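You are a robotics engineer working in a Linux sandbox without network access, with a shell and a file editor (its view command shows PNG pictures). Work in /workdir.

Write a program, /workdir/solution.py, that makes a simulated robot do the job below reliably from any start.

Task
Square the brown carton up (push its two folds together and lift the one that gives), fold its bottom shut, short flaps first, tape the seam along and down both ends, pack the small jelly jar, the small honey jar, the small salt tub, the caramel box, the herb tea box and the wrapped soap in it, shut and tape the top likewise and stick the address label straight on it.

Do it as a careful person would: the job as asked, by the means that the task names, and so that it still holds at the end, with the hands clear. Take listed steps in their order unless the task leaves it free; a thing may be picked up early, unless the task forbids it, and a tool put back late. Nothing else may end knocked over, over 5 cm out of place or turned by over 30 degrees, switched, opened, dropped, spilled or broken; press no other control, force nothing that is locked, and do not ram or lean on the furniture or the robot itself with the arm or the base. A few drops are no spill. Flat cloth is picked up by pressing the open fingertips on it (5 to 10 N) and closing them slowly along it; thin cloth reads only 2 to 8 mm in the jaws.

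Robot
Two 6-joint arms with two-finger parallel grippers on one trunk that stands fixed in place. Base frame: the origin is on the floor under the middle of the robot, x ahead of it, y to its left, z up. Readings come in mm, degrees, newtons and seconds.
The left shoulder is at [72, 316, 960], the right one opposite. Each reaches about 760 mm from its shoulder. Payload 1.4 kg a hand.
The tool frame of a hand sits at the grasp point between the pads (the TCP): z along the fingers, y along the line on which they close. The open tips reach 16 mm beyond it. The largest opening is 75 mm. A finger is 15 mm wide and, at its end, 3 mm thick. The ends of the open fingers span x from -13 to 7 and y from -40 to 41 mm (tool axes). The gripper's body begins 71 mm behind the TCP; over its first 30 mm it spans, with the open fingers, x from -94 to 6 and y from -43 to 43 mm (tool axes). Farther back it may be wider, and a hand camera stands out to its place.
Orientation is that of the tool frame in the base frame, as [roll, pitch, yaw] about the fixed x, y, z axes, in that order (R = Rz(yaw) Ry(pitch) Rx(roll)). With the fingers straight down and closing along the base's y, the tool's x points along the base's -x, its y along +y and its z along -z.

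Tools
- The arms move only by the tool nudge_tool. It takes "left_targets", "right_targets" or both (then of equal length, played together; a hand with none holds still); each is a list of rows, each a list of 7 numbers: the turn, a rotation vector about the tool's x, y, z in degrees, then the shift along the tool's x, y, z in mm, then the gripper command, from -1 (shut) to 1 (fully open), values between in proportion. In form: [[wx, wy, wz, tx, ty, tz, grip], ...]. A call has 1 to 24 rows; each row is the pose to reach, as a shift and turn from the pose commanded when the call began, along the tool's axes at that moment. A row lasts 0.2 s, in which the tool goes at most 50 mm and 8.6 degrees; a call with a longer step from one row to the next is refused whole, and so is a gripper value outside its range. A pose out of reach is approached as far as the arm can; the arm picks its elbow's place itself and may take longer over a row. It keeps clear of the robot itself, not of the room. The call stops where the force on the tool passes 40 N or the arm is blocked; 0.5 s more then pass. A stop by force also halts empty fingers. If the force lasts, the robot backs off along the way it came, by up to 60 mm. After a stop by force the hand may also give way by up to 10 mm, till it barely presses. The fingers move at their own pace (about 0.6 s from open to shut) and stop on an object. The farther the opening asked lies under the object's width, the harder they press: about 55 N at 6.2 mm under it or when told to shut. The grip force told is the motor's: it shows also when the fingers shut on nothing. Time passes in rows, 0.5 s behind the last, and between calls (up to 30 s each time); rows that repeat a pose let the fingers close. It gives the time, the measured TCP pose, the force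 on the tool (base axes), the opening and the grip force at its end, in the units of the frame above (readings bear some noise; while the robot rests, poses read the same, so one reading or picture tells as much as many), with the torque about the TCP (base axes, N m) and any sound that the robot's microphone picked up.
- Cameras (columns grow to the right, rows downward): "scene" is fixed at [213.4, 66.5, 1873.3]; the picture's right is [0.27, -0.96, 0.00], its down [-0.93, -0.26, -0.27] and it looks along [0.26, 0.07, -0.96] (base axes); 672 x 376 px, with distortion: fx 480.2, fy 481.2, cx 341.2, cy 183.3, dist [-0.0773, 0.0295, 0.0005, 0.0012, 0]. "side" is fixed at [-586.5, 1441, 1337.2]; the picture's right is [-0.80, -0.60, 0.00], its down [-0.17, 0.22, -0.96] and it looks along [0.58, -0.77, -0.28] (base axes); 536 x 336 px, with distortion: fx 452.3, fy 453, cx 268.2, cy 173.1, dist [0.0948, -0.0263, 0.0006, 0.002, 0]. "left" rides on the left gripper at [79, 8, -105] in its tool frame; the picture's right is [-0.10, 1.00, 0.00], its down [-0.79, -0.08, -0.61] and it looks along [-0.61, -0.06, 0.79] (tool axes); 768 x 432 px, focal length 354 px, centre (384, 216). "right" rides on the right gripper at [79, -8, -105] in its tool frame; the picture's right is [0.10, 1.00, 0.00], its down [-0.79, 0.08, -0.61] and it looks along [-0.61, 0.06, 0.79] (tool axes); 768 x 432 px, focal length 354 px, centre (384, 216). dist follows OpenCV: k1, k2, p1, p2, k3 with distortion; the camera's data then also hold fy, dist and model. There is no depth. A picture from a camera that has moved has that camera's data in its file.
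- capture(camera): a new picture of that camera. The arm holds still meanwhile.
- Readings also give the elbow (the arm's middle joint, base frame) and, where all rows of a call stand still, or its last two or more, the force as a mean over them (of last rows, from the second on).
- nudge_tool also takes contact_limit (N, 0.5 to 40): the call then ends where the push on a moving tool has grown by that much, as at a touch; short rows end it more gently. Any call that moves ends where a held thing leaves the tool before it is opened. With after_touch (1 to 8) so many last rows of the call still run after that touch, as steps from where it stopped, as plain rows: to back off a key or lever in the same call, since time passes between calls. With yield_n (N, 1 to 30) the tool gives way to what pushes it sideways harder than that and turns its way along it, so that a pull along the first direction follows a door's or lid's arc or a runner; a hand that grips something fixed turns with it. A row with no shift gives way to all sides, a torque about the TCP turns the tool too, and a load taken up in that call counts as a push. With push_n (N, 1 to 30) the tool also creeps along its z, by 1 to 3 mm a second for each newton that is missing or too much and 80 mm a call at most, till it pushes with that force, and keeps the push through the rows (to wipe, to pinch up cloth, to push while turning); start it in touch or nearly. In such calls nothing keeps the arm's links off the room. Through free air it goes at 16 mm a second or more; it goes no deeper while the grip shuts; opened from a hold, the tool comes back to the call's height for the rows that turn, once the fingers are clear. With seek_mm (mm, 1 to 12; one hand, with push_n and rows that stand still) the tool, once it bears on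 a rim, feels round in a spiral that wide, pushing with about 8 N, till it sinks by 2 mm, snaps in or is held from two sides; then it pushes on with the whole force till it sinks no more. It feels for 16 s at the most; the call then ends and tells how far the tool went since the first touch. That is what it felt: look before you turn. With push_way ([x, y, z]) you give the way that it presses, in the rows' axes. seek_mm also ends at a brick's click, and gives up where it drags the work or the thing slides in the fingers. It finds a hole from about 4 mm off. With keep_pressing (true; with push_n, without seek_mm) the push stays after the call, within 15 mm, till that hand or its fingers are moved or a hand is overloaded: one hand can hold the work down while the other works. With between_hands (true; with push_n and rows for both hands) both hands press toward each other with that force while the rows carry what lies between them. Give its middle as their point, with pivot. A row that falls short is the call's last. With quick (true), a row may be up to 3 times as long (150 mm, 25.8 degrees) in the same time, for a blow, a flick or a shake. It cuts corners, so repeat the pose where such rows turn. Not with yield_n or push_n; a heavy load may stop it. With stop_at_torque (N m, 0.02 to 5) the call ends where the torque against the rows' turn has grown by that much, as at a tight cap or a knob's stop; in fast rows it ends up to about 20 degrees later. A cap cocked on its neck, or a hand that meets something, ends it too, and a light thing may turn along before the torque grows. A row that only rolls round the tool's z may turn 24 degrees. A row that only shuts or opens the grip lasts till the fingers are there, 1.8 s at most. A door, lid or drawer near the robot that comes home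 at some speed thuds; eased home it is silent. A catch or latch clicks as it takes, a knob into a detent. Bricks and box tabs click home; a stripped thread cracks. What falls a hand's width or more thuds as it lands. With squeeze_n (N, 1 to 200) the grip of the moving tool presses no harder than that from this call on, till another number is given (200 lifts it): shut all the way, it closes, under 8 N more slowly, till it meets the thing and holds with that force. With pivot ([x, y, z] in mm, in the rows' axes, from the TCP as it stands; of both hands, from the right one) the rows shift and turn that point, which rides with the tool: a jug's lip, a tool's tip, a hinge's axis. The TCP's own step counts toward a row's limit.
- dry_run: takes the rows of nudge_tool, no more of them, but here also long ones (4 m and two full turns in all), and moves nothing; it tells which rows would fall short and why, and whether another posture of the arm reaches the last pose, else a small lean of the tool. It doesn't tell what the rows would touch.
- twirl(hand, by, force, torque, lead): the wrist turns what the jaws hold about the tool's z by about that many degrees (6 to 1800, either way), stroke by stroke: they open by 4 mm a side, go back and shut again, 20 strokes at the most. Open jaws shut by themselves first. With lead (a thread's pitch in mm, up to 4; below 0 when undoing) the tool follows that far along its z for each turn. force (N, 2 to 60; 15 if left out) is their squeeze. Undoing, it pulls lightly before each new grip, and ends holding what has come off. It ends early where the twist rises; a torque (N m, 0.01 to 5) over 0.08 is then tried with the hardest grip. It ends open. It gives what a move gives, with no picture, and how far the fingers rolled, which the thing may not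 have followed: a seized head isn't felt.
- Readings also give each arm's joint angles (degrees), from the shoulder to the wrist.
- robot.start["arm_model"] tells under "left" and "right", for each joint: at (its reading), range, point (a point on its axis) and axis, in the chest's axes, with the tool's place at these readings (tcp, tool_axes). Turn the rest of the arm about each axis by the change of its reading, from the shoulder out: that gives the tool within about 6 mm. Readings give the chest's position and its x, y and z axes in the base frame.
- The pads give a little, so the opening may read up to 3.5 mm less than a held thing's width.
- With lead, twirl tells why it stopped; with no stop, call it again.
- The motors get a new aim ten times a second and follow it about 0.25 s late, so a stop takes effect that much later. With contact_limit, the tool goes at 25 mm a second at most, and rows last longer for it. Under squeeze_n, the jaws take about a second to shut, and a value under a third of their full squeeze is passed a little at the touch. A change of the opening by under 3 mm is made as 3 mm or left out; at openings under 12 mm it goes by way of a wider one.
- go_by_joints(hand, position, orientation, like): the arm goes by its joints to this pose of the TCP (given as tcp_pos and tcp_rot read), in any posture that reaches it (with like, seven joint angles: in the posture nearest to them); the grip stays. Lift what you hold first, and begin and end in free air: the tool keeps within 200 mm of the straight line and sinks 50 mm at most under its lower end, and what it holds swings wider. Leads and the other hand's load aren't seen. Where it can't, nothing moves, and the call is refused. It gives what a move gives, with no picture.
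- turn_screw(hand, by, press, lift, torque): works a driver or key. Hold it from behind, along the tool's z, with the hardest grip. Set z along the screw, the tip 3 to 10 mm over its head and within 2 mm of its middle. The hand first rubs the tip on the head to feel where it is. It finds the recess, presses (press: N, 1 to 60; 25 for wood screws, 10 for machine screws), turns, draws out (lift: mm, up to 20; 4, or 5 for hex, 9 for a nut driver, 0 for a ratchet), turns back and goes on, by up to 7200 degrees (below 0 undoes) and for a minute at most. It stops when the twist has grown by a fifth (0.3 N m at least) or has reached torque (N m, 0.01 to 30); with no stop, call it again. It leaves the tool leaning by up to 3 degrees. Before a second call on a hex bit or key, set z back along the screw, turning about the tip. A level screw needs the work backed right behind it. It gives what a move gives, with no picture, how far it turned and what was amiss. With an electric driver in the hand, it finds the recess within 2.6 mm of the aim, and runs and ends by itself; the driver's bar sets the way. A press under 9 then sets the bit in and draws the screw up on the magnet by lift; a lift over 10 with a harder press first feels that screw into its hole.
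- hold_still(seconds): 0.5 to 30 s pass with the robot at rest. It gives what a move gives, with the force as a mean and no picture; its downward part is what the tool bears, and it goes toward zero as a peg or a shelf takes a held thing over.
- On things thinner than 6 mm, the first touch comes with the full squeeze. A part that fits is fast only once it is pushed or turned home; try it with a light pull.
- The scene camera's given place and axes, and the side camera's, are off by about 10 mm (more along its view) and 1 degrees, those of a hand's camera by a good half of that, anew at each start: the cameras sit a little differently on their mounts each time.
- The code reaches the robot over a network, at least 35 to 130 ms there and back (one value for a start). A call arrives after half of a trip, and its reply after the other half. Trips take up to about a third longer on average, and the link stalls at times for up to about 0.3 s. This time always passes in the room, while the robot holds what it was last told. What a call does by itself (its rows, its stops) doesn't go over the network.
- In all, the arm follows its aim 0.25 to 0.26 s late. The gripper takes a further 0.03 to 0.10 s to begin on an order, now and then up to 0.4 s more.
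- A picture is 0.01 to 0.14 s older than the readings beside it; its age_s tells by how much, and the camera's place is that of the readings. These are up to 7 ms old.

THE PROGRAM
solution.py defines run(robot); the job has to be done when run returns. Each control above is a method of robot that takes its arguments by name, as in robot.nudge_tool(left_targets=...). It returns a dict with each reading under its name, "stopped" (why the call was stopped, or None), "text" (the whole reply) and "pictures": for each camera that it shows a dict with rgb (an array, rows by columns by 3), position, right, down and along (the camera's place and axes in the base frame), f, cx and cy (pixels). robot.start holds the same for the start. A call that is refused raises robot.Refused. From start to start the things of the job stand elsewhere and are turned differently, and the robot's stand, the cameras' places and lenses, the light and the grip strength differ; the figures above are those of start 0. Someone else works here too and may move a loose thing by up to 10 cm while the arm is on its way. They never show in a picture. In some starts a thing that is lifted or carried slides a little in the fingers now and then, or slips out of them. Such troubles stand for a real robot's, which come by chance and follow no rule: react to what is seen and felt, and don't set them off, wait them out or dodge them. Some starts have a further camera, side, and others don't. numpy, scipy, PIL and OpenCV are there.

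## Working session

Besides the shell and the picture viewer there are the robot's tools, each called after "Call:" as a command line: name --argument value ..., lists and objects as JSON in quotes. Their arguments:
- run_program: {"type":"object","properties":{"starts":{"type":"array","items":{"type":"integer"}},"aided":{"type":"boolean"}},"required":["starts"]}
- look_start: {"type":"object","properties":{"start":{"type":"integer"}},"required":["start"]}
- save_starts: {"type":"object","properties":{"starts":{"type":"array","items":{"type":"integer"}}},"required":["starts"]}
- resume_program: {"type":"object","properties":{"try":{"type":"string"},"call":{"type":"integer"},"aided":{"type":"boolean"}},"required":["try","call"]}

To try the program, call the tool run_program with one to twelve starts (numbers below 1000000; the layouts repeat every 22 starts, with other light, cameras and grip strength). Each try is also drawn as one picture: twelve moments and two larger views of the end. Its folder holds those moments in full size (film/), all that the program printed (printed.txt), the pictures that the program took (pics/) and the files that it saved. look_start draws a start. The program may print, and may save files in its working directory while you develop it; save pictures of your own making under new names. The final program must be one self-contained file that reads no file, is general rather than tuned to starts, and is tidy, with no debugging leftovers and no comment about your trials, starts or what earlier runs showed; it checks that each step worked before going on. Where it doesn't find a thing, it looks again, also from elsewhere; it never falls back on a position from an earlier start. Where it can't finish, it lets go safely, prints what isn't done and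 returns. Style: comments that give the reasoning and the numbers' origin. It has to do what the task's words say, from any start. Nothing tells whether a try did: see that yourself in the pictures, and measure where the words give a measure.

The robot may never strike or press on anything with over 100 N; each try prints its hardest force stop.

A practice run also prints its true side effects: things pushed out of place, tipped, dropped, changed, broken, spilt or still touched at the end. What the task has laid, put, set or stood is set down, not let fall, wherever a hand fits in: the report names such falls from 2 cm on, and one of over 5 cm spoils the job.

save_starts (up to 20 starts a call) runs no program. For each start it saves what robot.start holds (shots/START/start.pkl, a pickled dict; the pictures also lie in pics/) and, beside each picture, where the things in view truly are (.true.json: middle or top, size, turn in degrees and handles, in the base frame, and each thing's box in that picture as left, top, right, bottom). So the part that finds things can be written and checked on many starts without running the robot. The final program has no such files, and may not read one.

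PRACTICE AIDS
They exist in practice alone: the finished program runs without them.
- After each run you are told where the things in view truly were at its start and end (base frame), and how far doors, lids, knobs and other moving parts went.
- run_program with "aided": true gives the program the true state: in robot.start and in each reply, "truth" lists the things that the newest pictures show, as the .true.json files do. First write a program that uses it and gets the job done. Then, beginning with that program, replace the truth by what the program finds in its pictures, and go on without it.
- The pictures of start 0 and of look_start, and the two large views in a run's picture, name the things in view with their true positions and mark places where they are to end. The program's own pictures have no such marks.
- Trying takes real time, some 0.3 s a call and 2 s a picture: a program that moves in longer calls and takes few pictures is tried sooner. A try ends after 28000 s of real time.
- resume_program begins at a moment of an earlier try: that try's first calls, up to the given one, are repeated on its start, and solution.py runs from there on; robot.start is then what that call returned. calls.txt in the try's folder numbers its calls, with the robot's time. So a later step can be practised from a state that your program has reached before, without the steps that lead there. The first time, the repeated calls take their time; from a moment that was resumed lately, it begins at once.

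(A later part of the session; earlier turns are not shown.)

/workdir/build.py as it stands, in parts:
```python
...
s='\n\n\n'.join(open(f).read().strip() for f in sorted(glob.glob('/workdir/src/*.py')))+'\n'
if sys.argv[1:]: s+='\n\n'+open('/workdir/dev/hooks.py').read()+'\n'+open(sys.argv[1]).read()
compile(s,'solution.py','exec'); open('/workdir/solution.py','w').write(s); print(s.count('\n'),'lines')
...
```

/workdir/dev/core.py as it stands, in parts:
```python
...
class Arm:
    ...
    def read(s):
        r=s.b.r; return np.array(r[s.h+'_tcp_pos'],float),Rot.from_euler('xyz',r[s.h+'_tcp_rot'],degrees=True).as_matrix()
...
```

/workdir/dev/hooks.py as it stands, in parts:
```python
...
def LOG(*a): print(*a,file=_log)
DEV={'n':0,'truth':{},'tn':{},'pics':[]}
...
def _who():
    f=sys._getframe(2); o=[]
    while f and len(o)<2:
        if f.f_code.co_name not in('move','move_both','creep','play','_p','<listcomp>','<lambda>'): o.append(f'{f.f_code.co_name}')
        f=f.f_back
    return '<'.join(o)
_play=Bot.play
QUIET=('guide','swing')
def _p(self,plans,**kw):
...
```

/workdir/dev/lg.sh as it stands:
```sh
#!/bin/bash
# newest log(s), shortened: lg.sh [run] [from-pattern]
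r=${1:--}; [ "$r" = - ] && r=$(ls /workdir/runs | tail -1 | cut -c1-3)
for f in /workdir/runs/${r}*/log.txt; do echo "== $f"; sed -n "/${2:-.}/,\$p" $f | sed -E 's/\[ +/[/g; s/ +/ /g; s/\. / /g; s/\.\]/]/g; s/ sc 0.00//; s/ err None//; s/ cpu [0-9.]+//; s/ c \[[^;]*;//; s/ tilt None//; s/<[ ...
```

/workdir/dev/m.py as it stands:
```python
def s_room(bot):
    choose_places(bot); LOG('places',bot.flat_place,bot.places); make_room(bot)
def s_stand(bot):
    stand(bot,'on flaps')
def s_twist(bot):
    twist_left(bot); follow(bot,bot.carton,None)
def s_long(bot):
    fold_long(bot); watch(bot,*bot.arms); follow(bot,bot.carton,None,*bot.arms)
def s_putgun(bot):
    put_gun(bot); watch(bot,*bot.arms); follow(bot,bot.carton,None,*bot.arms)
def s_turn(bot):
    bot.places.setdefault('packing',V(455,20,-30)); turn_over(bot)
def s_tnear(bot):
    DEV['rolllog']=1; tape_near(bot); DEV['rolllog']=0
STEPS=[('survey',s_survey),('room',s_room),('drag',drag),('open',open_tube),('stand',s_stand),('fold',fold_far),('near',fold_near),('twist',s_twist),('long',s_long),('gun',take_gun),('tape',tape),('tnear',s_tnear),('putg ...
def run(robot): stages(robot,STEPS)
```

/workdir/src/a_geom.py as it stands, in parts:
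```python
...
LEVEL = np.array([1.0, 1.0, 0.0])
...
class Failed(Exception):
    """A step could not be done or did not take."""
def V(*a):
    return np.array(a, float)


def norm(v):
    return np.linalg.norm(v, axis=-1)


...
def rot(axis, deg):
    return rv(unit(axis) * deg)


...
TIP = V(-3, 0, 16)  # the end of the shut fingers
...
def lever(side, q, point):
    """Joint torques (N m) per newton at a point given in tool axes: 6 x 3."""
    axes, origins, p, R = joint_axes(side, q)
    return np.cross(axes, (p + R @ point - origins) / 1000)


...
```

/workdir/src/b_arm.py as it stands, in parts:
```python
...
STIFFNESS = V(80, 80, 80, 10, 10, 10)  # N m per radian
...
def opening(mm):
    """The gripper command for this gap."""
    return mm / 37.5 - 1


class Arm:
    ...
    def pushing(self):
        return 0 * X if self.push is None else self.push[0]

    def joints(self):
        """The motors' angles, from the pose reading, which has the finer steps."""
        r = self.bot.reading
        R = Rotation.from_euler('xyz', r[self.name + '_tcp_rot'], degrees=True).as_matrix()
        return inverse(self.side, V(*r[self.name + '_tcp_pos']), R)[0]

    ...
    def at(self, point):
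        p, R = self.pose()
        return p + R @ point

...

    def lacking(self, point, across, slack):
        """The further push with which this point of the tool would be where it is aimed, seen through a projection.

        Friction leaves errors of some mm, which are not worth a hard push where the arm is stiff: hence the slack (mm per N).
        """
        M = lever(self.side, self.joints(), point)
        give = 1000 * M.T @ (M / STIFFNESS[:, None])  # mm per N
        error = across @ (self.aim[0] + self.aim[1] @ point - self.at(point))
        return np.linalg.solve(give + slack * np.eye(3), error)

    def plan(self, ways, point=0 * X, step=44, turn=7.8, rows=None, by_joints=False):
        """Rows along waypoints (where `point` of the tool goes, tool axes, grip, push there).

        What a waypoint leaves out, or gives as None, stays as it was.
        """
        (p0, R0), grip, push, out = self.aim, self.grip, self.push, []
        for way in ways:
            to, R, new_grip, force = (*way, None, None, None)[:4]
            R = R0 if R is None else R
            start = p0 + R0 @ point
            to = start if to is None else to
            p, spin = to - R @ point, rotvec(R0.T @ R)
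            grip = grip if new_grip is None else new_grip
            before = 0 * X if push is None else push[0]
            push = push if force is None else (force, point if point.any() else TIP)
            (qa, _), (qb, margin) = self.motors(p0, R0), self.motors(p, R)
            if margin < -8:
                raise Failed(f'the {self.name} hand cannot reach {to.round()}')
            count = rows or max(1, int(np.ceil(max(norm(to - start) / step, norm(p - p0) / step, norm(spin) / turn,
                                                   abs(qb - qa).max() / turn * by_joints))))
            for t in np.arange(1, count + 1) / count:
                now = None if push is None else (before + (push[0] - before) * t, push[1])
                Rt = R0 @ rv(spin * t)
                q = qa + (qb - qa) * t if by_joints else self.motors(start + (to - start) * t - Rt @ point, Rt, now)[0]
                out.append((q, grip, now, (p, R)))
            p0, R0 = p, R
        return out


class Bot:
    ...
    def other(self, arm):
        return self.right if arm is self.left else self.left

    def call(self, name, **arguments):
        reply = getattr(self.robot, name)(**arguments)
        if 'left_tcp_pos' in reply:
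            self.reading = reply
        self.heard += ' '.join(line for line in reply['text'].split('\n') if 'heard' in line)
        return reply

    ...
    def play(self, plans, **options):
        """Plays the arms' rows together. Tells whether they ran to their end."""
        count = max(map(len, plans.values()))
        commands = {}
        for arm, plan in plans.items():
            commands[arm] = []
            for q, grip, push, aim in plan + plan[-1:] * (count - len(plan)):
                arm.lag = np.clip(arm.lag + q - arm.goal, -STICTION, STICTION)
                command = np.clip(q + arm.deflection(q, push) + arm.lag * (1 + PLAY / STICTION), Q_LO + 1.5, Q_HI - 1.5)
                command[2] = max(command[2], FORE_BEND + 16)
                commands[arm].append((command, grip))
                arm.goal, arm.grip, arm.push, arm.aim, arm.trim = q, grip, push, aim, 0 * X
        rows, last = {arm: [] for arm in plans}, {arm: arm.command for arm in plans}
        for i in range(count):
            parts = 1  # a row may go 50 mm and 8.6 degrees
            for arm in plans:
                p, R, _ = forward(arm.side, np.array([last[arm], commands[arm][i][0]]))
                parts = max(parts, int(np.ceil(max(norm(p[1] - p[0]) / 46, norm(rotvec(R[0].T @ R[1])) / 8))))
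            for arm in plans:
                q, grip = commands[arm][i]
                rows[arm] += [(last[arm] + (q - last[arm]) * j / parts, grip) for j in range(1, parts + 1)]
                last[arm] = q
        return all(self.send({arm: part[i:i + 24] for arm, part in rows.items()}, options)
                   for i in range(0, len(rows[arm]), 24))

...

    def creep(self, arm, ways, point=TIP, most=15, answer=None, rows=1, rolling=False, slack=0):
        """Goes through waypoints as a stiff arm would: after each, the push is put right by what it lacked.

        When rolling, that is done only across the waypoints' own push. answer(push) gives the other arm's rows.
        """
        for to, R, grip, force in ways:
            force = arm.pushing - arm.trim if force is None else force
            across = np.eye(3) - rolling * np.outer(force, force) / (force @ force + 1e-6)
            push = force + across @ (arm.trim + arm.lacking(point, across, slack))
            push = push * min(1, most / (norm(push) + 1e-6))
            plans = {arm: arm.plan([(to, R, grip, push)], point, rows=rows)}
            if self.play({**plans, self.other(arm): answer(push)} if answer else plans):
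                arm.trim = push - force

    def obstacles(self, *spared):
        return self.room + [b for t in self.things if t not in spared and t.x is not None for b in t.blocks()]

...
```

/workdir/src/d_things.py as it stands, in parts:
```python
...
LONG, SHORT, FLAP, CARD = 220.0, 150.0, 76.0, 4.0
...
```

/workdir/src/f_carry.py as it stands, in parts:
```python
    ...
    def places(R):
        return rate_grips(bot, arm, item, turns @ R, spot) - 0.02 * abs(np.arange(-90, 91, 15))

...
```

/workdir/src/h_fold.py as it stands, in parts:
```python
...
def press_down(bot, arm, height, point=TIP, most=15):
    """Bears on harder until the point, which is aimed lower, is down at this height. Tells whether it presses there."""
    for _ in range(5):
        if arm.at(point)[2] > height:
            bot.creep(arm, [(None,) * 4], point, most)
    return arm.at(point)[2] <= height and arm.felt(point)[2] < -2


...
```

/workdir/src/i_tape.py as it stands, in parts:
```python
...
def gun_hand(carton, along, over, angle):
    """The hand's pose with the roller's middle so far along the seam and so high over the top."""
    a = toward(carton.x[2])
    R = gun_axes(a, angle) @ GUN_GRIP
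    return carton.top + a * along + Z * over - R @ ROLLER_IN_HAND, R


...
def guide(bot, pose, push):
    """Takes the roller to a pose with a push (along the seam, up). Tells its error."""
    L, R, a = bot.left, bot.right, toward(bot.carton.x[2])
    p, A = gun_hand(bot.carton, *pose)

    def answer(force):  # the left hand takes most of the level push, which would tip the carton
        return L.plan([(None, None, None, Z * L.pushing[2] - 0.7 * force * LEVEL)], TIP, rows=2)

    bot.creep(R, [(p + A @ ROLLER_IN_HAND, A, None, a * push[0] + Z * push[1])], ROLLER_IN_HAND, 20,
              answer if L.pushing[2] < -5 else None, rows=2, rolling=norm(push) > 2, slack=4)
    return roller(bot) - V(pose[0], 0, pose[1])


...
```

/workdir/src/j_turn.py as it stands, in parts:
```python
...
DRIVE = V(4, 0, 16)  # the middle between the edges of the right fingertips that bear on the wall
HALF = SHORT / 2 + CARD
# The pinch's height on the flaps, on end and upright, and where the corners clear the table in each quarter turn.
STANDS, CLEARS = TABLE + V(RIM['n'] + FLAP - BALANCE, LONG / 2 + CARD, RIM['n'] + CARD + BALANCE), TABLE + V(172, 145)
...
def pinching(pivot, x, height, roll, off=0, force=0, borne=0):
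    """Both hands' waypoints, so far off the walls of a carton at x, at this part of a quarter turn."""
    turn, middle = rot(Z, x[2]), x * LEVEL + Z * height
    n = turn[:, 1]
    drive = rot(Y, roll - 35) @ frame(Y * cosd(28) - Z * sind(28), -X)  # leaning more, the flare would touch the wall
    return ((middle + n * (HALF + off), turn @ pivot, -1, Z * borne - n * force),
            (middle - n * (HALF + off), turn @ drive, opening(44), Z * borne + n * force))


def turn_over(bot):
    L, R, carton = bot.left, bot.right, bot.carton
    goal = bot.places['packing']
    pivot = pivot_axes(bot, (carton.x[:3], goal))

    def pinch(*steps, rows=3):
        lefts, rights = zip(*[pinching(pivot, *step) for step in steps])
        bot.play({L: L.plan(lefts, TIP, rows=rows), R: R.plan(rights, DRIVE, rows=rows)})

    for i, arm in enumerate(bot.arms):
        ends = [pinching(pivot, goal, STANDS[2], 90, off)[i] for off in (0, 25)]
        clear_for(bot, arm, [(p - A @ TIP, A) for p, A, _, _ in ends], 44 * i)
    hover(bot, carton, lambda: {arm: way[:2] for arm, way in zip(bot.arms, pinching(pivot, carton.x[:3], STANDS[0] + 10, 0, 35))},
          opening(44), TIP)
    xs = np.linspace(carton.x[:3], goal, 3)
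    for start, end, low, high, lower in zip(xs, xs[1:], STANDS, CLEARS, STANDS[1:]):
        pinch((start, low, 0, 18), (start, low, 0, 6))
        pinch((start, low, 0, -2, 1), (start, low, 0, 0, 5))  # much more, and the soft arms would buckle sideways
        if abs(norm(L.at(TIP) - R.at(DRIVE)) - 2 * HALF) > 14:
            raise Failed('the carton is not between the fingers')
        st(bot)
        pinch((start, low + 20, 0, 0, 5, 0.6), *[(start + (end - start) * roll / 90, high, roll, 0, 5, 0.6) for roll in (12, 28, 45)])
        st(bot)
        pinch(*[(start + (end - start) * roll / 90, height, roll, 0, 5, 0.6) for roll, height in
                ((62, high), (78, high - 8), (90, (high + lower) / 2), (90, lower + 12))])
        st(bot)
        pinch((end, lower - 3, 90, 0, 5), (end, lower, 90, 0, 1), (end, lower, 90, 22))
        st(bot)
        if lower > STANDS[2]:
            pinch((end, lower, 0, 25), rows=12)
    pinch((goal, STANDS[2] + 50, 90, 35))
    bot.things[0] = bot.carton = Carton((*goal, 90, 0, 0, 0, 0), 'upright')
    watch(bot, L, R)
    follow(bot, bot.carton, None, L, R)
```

```bash
cd /workdir
python3 - <<'E'
def sub(f,a,b,n=1):
    s=open(f).read(); assert s.count(a)>=1,(f,a); open(f,'w').write(s.replace(a,b) if n==0 else s.replace(a,b,n))
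f='src/b_arm.py'
s=open(f).read()
i=s.index("    def lacking("); j=s.index("    def plan(")
s=s[:i]+'''    def steer(self, way, point=TIP, most=15, rows=1, rolling=False, slack=0):
        """Rows to a waypoint as a stiff arm would go: the push is put right by what it has lacked so far.

        When rolling, that is done only across the waypoint's own push. Friction leaves errors of some mm,
        which are not worth a hard push where the arm is stiff: hence the slack, in mm per N.
        """
        to, R, grip, force = way
        force = self.pushing - self.trim if force is None else force
        across = np.eye(3) - rolling * np.outer(force, force) / (force @ force + 1e-6)
        M = lever(self.side, self.joints(), point)
        give = 1000 * M.T @ (M / STIFFNESS[:, None]) + slack * np.eye(3)
        error = across @ (self.aim[0] + self.aim[1] @ point - self.at(point))
        push = force + across @ (self.trim + np.linalg.solve(give, error))
        push = push * min(1, most / (norm(push) + 1e-6))
        return [(*row[:4], push - force) for row in self.plan([(to, R, grip, push)], point, rows=rows)]

'''+s[j:]
i=s.index("    def creep("); j=s.index("    def obstacles(")
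s=s[:i]+'''    def creep(self, arm, ways, point=TIP, answer=None, **how):
        """Steers through waypoints, one call each. answer(push) gives the other arm's rows."""
        for way in ways:
            rows = arm.steer(way, point, **how)
            self.play({arm: rows, self.other(arm): answer(rows[-1][2][0])} if answer else {arm: rows})

'''+s[j:]
s=s.replace("out.append((q, grip, now, (p, R)))","out.append((q, grip, now, (p, R), 0 * X))")
s=s.replace("for q, grip, push, aim in plan +","for q, grip, push, aim, trim in plan +").replace("= q, grip, push, aim, 0 * X","= q, grip, push, aim, trim")
open(f,'w').write(s)
sub('src/h_fold.py',"bot.creep(arm, [(None,) * 4], point, most)","bot.creep(arm, [(None,) * 4], point, most=most)")
sub('src/i_tape.py',"ROLLER_IN_HAND, 20,\n              answer if L.pushing[2] < -5 else None, rows=2,","ROLLER_IN_HAND,\n              answer if L.pushing[2] < -5 else None, most=20, rows=2,")
f='src/j_turn.py'
s=open(f).read()
s=s.replace("opening(44)","opening(SPAN)").replace("44 * i","SPAN * i").replace("HALF = SHORT / 2 + CARD\n","HALF, SPAN = SHORT / 2 + CARD, 62\nSQUEEZE = 10.0  # the fingertips slide on the card under 7 N, and the soft arms twist aside at much over 11\n")
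i=s.index("    def pinch("); j=s.index("    for i, arm in")
s=s[:i]+'''    def pinch(*steps, rows=2):
        for step in steps:
            bot.play({arm: arm.steer(way, point, 20, rows, True, 4) if step[4:] else arm.plan([way], point, rows=rows)
                      for arm, way, point in zip(bot.arms, pinching(pivot, *step), (TIP, DRIVE))})
            tt(bot, step)

'''+s[j:]
i=s.index("        pinch((start, low, 0, 18)"); j=s.index("        if lower > STANDS[2]")
s=s[:i]+'''        pinch((start, low, 0, 10), (start, low, 0, -1), rows=3)
        pinch((start, low, 0, 0, 3), (start, low, 0, 0, SQUEEZE))
        if abs(norm(L.at(TIP) - R.at(DRIVE)) - 2 * HALF) > 16:
            raise Failed('the carton is not between the fingers')
        pinch(*[(start + (end - start) * roll / 90, height, roll, 0, SQUEEZE, 0.7) for roll, height in
                ((0, low + 15), (6, (low + high) / 2 + 5), (18, high), (32, high), (46, high), (60, high), (74, high - 8),
                 (85, (high + lower) / 2), (90, lower + 12))], rows=3)
        pinch((end, lower - 3, 90, 0, SQUEEZE), (end, lower - 3, 90, 0, 4), (end, lower, 90, 0), (end, lower, 90, 22))
'''+s[j:]
open(f,'w').write(s)
open('dev/hooks.py','a').write('''
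def tt(bot,step):
    if not DEV.get('turnlog'): return
    L,R=bot.arms; x=step[0]; M=rot(Z,x[2]); m=x*LEVEL+Z*step[1]
    bot.call('capture',camera='scene'); T=DEV['truth']; t=T.get('brown carton',{}); u=T.get('brown carton inside',{}); d=(V(*u['top'])-m)@M
    LOG(round(step[1]),[int(v) for v in step[2:5]],'L',((L.at(TIP)-m)@M).round(),(L.trim@M).round(1),'R',((R.at(DRIVE)-m)@M).round(),(R.trim@M).round(1),'wall',((V(*t['centre'])-m)@M).round(),'in',d.round(),round(np.degrees(np.arctan2(d[0],d[2]))))
''')
sub('dev/hooks.py',"QUIET=('guide','swing')","QUIET=('guide','swing','pinch')")
sub('dev/hooks.py',"'<listcomp>',","'<listcomp>','<dictcomp>',")
sub('dev/m.py',"bot.places.setdefault(","DEV['turnlog']=1; bot.places.setdefault(")
E
python3 build.py dev/m.py
```

```text
2242 lines
```

Call:
resume_program --try "072_start1" --call 300 --aided true

```text
start 1: the program ran to its end; ended at 479 s after 82 calls; force stops 0; side effects: none; picture: runs/076_start1/film.png
truly, at the start (base frame, mm): brown carton middle [539.0, -40.0, 722.0], turned -100.0 degrees; small jelly jar middle [438.0, 242.0, 751.0], turned -137.0 degrees; brown carton inside top [495.0, -32.0, 798.0], turned -100.0 degrees; small honey jar middle [545.0, 364.0, 751.0], turned -42.0 degrees; small salt tub middle [525.0, 496.0, 750.0], turned 70.0 degrees; caramel box middle [377.0, -52.0, 750.0], turned -107.0 degrees; herb tea box middle [419.0, -373.0, 752.0], turned -89.0 degrees; wrapped soap middle [419.0, -461.0, 737.0], turned -116.0 degrees; address label middle [659.0, 353.0, 795.0], turned -99.0 degrees; brown carton back bottom flap middle [427.0, -173.0, 731.0], turned to 0.0 degrees (shut 90.0, open 0.0); brown carton right bottom flap middle [425.0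, -208.0, 724.0], turned to -0.0 degrees (shut 90.0, open 0.0); brown carton front bottom flap middle [452.0, -25.0, 722.0], turned to 0.0 degrees (shut 90.0, open 0.0); brown carton left bottom flap middle [461.0, 9.0, 728.0], turned to 0.0 degrees (shut 90.0, open 0.0); brown carton back wall middle [514.0, -188.0, 731.0], turned to 178.0 degrees (shut 90.0, open 0.0); brown carton left wall middle [545.0, -5.0, 728.0], turned to 2.0 degrees (shut 90.0, open 0.0); brown carton back top flap middle [602.0, -203.0, 731.0], turned to 0.0 degrees (shut 90.0, open 0.0)
truly, at the end (base frame, mm): brown carton middle [427.0, -48.0, 772.0], turned 153.0 degrees; small jelly jar middle [439.0, 286.0, 751.0], turned -137.0 degrees; brown carton inside top [461.0, 20.0, 728.0], turned 153.0 degrees; small honey jar middle [545.0, 364.0, 751.0], turned -42.0 degrees; small salt tub middle [525.0, 496.0, 750.0], turned 70.0 degrees; caramel box middle [525.0, -397.0, 750.0], turned -106.0 degrees; herb tea box middle [419.0, -373.0, 752.0], turned -89.0 degrees; wrapped soap middle [419.0, -461.0, 737.0], turned -116.0 degrees; address label middle [659.0, 353.0, 795.0], turned -99.0 degrees; brown carton right top flap middle [359.0, 72.0, 857.0], turned to 0.9 degrees (shut 90.0, open 0.0); brown carton front top flap middle [427.0, -48.0, 861.0], turned to 0.4 degrees (shut 90.0, open 0.0); brown carton back top flap middle [490.0, 91.0, 861.0], turned to 1.2 degrees (shut 90.0, open 0.0); brown carton right wall middle [359.0, 72.0, 772.0], turned to 87.5 degrees (shut 90.0, open 0.0); brown carton back wall middle [491.0, 91.0, 772.0], turned to 92.5 degrees (shut 90.0, open 0.0); brown carton right bottom flap middle [394.0, 56.0, 726.0], turned to 89.9 degrees (shut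 90.0, open 0.0); brown carton left top flap middle [558.0, -29.0, 857.0], turned to 0.3 degrees (shut 90.0, open 0.0)
truly, parts that move: brown carton back bottom flap turns from 90 (shut) to 0 (open) degrees: 0 at the start, 0 to 90.3 on the way, 90.2 at the end; brown carton right bottom flap turns from 90 (shut) to 0 (open) degrees: -0 at the start, -0 to 90 on the way, 89.9 at the end; brown carton front bottom flap turns from 90 (shut) to 0 (open) degrees: 0 at the start, 0 to 90.3 on the way, 90.2 at the end; brown carton left bottom flap turns from 90 (shut) to 0 (open) degrees: 0 at the start, 0 to 90 on the way, 89.9 at the end; brown carton back wall turns from 90 (shut) to 0 (open) degrees: 178 at the start, 92.5 to 178 on the way, 92.5 at the end; brown carton left wall turns from 90 (shut) to 0 (open) degrees: 2 at the start, 2 to 87.5 on the way, 87.5 at the end; brown carton back top flap turns from 90 (shut) to 0 (open) degrees: 0 at the start, 0 to 1.6 on the way, 1.2 at the end; brown carton front top flap turns from 90 (shut) to 0 (open) degrees: 0.4 at the start, 0 to 0.4 on the way, 0.4 at the end
DONE 479
```

```bash
cd /workdir; dev/lg.sh - saw | sed 's/np.float64//g'
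```

```text
== /workdir/runs/076_start1/log.txt
 saw carton [463 -18 -31 87 87 87 88 93] moved 5 sup 0.58/230 sc 0.39 cin [462, -19, 891] yaw -29.0; bb=90 fb=90 lb=90 rb=90 bt=2 ft=0 bw=92
836 [0, 10] L [-3 88 -7] [0 0 0] R [-0 -90 -1] [0 0 0] wall [2 -78 9] in [-0 -2 54] 0
836 [0, -1] L [-1 80 -4] [0 0 0] R [-0 -81 -4] [0 0 0] wall [-1 -75 9] in [-3 2 54] -3
836 [0, 0, 3] L [-1 80 -5] [-0.1 0 0.5] R [-1 -81 -5] [-0.1 -0 0.5] wall [-2 -75 9] in [-2 2 54] -2
836 [0, 0, 10] L [-1 83 -5] [-0 0 1] R [1 -81 -3] [-0.2 -0 1 ] wall [-5 -73 13] in [-3 5 56] -3
852 [0, 0, 10] L [6 88 -0] [-0.1 0.1 1.5] R [2 -75 13] [-0.4 -0.1 1.4] wall [-8 -67 28] in [-0 14 66] 0
869 [6, 0, 10] L [2 85 -3] [-1 0.1 1.6] R [-0 -77 8] [-0.2 -0 0 ] wall [-6 -69 25] in [-0 10 64] 0
892 [18, 0, 10] L [-0 79 3] [-1.4 0.1 2 ] R [0 -84 -7] [0.2 0.1 -0.9] wall [2 -78 9] in [13 -4 57] 13
892 [32, 0, 10] L [0 82 3] [-1.2 0.1 1.7] R [0 -81 -2] [-0.1 0 -0.1] wall [7 -74 12] in [39 1 45] 41
892 [46, 0, 10] L [-0 82 2] [-1.2 0.1 1.3] R [-1 -80 1] [-0.1 -0 0.1] wall [7 -73 16] in [40 3 45] 42
892 [60, 0, 10] L [-4 81 -3] [-1.1 0.1 1 ] R [2 -79 3] [-0 0 -0] wall [8 -73 19] in [40 6 44] 42
884 [74, 0, 10] L [-0 81 1] [-0.6 0.1 1.3] R [-2 -80 -0] [-0.2 0 -0.4] wall [9 -74 14] in [42 3 44] 43
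863 [85, 0, 10] L [3 81 11] [-0.6 0.1 1.2] R [-1 -80 1] [-0 0 -0.4] wall [12 -74 24] in [45 2 54] 40
846 [90, 0, 10] L [3 83 10] [-0.7 0 0 ] R [5 -77 13] [0.1 0 -0.5] wall [20 -73 36] in [53 3 65] 39
831 [90, 0, 10] L [-5 82 -6] [-0.9 -0 -1 ] R [7 -77 18] [-0.5 0 -2.1] wall [23 -73 48] in [55 5 76] 36
831 [90, 0, 4] L [-5 76 -6] [-0.3 -0 -0.5] R [0 -84 -9] [-1.2 0 -4.3] wall [22 -79 10] in [55 5 76] 36
834 [90, 0] L [-5 78 -9] [0 0 0] R [-2 -85 -9] [0 0 0] wall [21 -79 -1] in [55 5 73] 37
834 [90, 22] L [-0 102 2] [0 0 0] R [-2 -102 -3] [0 0 0] wall [20 -79 -1] in [55 5 73] 37
834 [0, 25] L [1 105 1] [0 0 0] R [-1 -106 -2] [0 0 0] wall [20 -79 -1] in [55 5 73] 37
834 [0, 10] L [-1 88 -4] [0 0 0] R [-0 -89 1] [0 0 0] wall [20 -79 -1] in [55 5 73] 37
834 [0, -1] L [-0 80 -4] [0 0 0] R [0 -82 -2] [0 0 0] wall [28 -75 -1] in [55 5 73] 37
834 [0, 0, 3] L [-1 81 -3] [-0.1 0 0.5] R [-0 -82 -4] [-0.1 -0 0.3] wall [32 -74 -1] in [55 5 73] 37
834 [0, 0, 10] L [0 82 -3] [0 0 0.8] R [0 -82 -4] [-0.2 -0 0.7] wall [26 -74 8] in [55 5 73] 37
849 [0, 0, 10] L [9 87 3] [-0.1 0.1 1.2] R [2 -78 7] [-0.4 -0.1 1.1] wall [31 -70 -9] in [55 5 58] 43
854 [6, 0, 10] L [3 85 -2] [-1.3 0.1 1 ] R [-1 -78 6] [-0.4 -0 0.4] wall [26 -71 -10] in [56 4 52] 47
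865 [18, 0, 10] L [-2 84 -4] [-1.8 0.1 1.3] R [-0 -80 1] [-0.1 0 -0.2] wall [20 -72 -24] in [43 5 -61] 145
865 [32, 0, 10] L [-0 84 -1] [-1.6 0.1 1.6] R [-1 -79 2] [-0 0 -0.3] wall [14 -71 -27] in [27 6 -68] 158
865 [46, 0, 10] L [-3 81 -3] [-1.6 0.1 1.7] R [0 -80 -0] [0.1 0 -0.6] wall [7 -73 -30] in [11 4 -73] 171
865 [60, 0, 10] L [-0 82 -0] [-1.3 0.1 2 ] R [1 -80 0] [0 0 -0.5] wall [3 -73 -28] in [1 3 -72] 179
857 [74, 0, 10] L [-1 81 2] [-1.2 0.1 2 ] R [-0 -80 0] [-0 0 -0.6] wall [0 -73 -25] in [-6 4 -68] -175
825 [85, 0, 10] L [-0 81 3] [-1 0.1 1.7] R [2 -80 2] [0 0 -0.6] wall [3 -76 -21] in [-7 0 -67] -174
796 [90, 0, 10] L [1 82 6] [-0.9 0.1 1.3] R [3 -78 4] [-0.2 0.1 -0.8] wall [10 -73 -18] in [4 3 -64] 177
782 [90, 0, 10] L [-4 82 0] [-0.8 0 0.7] R [3 -77 12] [-0.6 0 -1.3] wall [11 -72 -10] in [6 5 -54] 173
782 [90, 0, 4] L [-3 80 -1] [-0.2 -0 0.5] R [2 -79 5] [-0.9 0 -2.8] wall [10 -73 -10] in [5 3 -54] 174
784 [90, 0] L [-4 81 -4] [0 0 0] R [1 -79 1] [0 0 0] wall [10 -73 -12] in [5 3 -56] 175
784 [90, 22] L [-1 103 0] [0 0 0] R [-1 -101 -4] [0 0 0] wall [10 -73 -12] in [5 3 -56] 175
834 [90, 35] L [-1 115 -5] [0 0 0] R [0 -114 -3] [0 0 0] wall [10 -73 -62] in [5 3 -106] 177
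#378 t476 go | l [306 232 986] e[-1 -1 -1] f[-0.5 0.5 0.6] g75
#379 t479 go | r [304 -234 986] e[-2 -1 0] f[-0.9 -0.8 2.8] g75
 saw carton [461 24 -26 93 3 3 5 -1] moved 7 sup 0.90/401 cin [461, 20, 728] yaw 153.0; rb=90 bt=1 ft=0 lt=0 rt=1 bw=92 rw=88
CKPT end call 382 t 479
```

```bash
cd /workdir && wc -l src/*.py dev/*.py && cat src/j_turn.py && cat dev/m.py
```

```text
   212 src/a_geom.py
   332 src/b_arm.py
   308 src/c_see.py
   307 src/d_things.py
   112 src/e_survey.py
   110 src/f_carry.py
   203 src/g_open.py
   192 src/h_fold.py
   247 src/i_tape.py
    67 src/j_turn.py
    36 dev/cal1.py
    25 dev/cal2.py
    21 dev/cam.py
   152 dev/core.py
    43 dev/design.py
    45 dev/ex.py
    47 dev/fl2.py
    48 dev/fl3.py
    47 dev/fl4.py
    98 dev/flaps.py
    58 dev/fold.py
   119 dev/hooks.py
    15 dev/id1.py
    18 dev/id2.py
     8 dev/id3.py
   140 dev/job.py
    49 dev/kin.py
    28 dev/lay.py
   106 dev/lib.py
    16 dev/m.py
    83 dev/off.py
    90 dev/opt.py
    46 dev/path.py
    49 dev/pnp1.py
    23 dev/s1.py
    13 dev/s2.py
    19 dev/sil.py
    15 dev/sv.py
    15 dev/t1.py
     7 dev/t2.py
    15 dev/t3.py
    23 dev/t4.py
    20 dev/tips.py
    40 dev/tp.py
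    19 dev/vw.py
    16 dev/x.py
  3702 total
# =====================================================================================
# Turning the carton over. It is pinched by its long walls at its centre of gravity: the left
# fingertip is a pivot, and the two right ones roll it. The wrist allows a quarter turn at a
# time, so in between the carton stands on its end.
# =====================================================================================
BALANCE = 10.0  # the centre of gravity lies so far from the walls' middle, toward the open end
DRIVE = V(4, 0, 16)  # the middle between the edges of the right fingertips that bear on the wall
HALF, SPAN = SHORT / 2 + CARD, 62
SQUEEZE = 10.0  # the fingertips slide on the card under 7 N, and the soft arms twist aside at much over 11
# The pinch's height on the flaps, on end and upright, and where the corners clear the table in each quarter turn.
STANDS, CLEARS = TABLE + V(RIM['n'] + FLAP - BALANCE, LONG / 2 + CARD, RIM['n'] + CARD + BALANCE), TABLE + V(172, 145)


def pivot_axes(bot, xs):
    """Axes for the left tool at the heading 0. It leans well into the wall and stays beside what the carton sweeps."""
    Rs = V(*[rot(z, spin) @ frame(z, side * Y) for tilt in (45, 55, 65) for az in range(-90, -44, 10) for spin in (-25, 0, 25)
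             for side in (-1, 1) for z in [toward(az) * sind(tilt) - Z * cosd(tilt)]])
    merit = -40 * Rs[:, 1, 2]
    for x, height in ((xs[0], CLEARS[0]), (xs[-1], CLEARS[1]), (xs[-1], STANDS[2])):
        turn, middle = rot(Z, x[2]), x * LEVEL + Z * height
        tcps = (middle - turn @ Rs @ TIP)[:, None] + V(HALF, HALF + 25)[:, None] * turn[:, 1]
        merit += bot.rate(bot.left, tcps, (turn @ Rs)[:, None], 0, bot.obstacles(bot.carton) + [block(middle, (160, HALF, 160), turn)],
                          12, other=((), ()))
    return Rs[merit.argmax()]


def pinching(pivot, x, height, roll, off=0, force=0, borne=0):
    """Both hands' waypoints, so far off the walls of a carton at x, at this part of a quarter turn."""
    turn, middle = rot(Z, x[2]), x * LEVEL + Z * height
    n = turn[:, 1]
    drive = rot(Y, roll - 35) @ frame(Y * cosd(28) - Z * sind(28), -X)  # leaning more, the flare would touch the wall
    return ((middle + n * (HALF + off), turn @ pivot, -1, Z * borne - n * force),
            (middle - n * (HALF + off), turn @ drive, opening(SPAN), Z * borne + n * force))


def turn_over(bot):
    L, R, carton = bot.left, bot.right, bot.carton
    goal = bot.places['packing']
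    pivot = pivot_axes(bot, (carton.x[:3], goal))

    def pinch(*steps, rows=2):
        for step in steps:
            bot.play({arm: arm.steer(way, point, 20, rows, True, 4) if step[4:] else arm.plan([way], point, rows=rows)
                      for arm, way, point in zip(bot.arms, pinching(pivot, *step), (TIP, DRIVE))})
            tt(bot, step)

    for i, arm in enumerate(bot.arms):
        ends = [pinching(pivot, goal, STANDS[2], 90, off)[i] for off in (0, 25)]
        clear_for(bot, arm, [(p - A @ TIP, A) for p, A, _, _ in ends], SPAN * i)
    hover(bot, carton, lambda: {arm: way[:2] for arm, way in zip(bot.arms, pinching(pivot, carton.x[:3], STANDS[0] + 10, 0, 35))},
          opening(SPAN), TIP)
    xs = np.linspace(carton.x[:3], goal, 3)
    for start, end, low, high, lower in zip(xs, xs[1:], STANDS, CLEARS, STANDS[1:]):
        pinch((start, low, 0, 10), (start, low, 0, -1), rows=3)
        pinch((start, low, 0, 0, 3), (start, low, 0, 0, SQUEEZE))
        if abs(norm(L.at(TIP) - R.at(DRIVE)) - 2 * HALF) > 16:
            raise Failed('the carton is not between the fingers')
        pinch(*[(start + (end - start) * roll / 90, height, roll, 0, SQUEEZE, 0.7) for roll, height in
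                ((0, low + 15), (6, (low + high) / 2 + 5), (18, high), (32, high), (46, high), (60, high), (74, high - 8),
                 (85, (high + lower) / 2), (90, lower + 12))], rows=3)
        pinch((end, lower - 3, 90, 0, SQUEEZE), (end, lower - 3, 90, 0, 4), (end, lower, 90, 0), (end, lower, 90, 22))
        if lower > STANDS[2]:
            pinch((end, lower, 0, 25), rows=12)
    pinch((goal, STANDS[2] + 50, 90, 35))
    bot.things[0] = bot.carton = Carton((*goal, 90, 0, 0, 0, 0), 'upright')
    watch(bot, L, R)
    follow(bot, bot.carton, None, L, R)
def s_room(bot):
    choose_places(bot); LOG('places',bot.flat_place,bot.places); make_room(bot)
def s_stand(bot):
    stand(bot,'on flaps')
def s_twist(bot):
    twist_left(bot); follow(bot,bot.carton,None)
def s_long(bot):
    fold_long(bot); watch(bot,*bot.arms); follow(bot,bot.carton,None,*bot.arms)
def s_putgun(bot):
    put_gun(bot); watch(bot,*bot.arms); follow(bot,bot.carton,None,*bot.arms)
def s_turn(bot):
    DEV['turnlog']=1; bot.places.setdefault('packing',V(455,20,-30)); turn_over(bot)
def s_tnear(bot):
    DEV['rolllog']=1; tape_near(bot); DEV['rolllog']=0
STEPS=[('survey',s_survey),('room',s_room),('drag',drag),('open',open_tube),('stand',s_stand),('fold',fold_far),('near',fold_near),('twist',s_twist),('long',s_long),('gun',take_gun),('tape',tape),('tnear',s_tnear),('putgun',s_putgun),('turn',s_turn)]
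def run(robot): stages(robot,STEPS)
```

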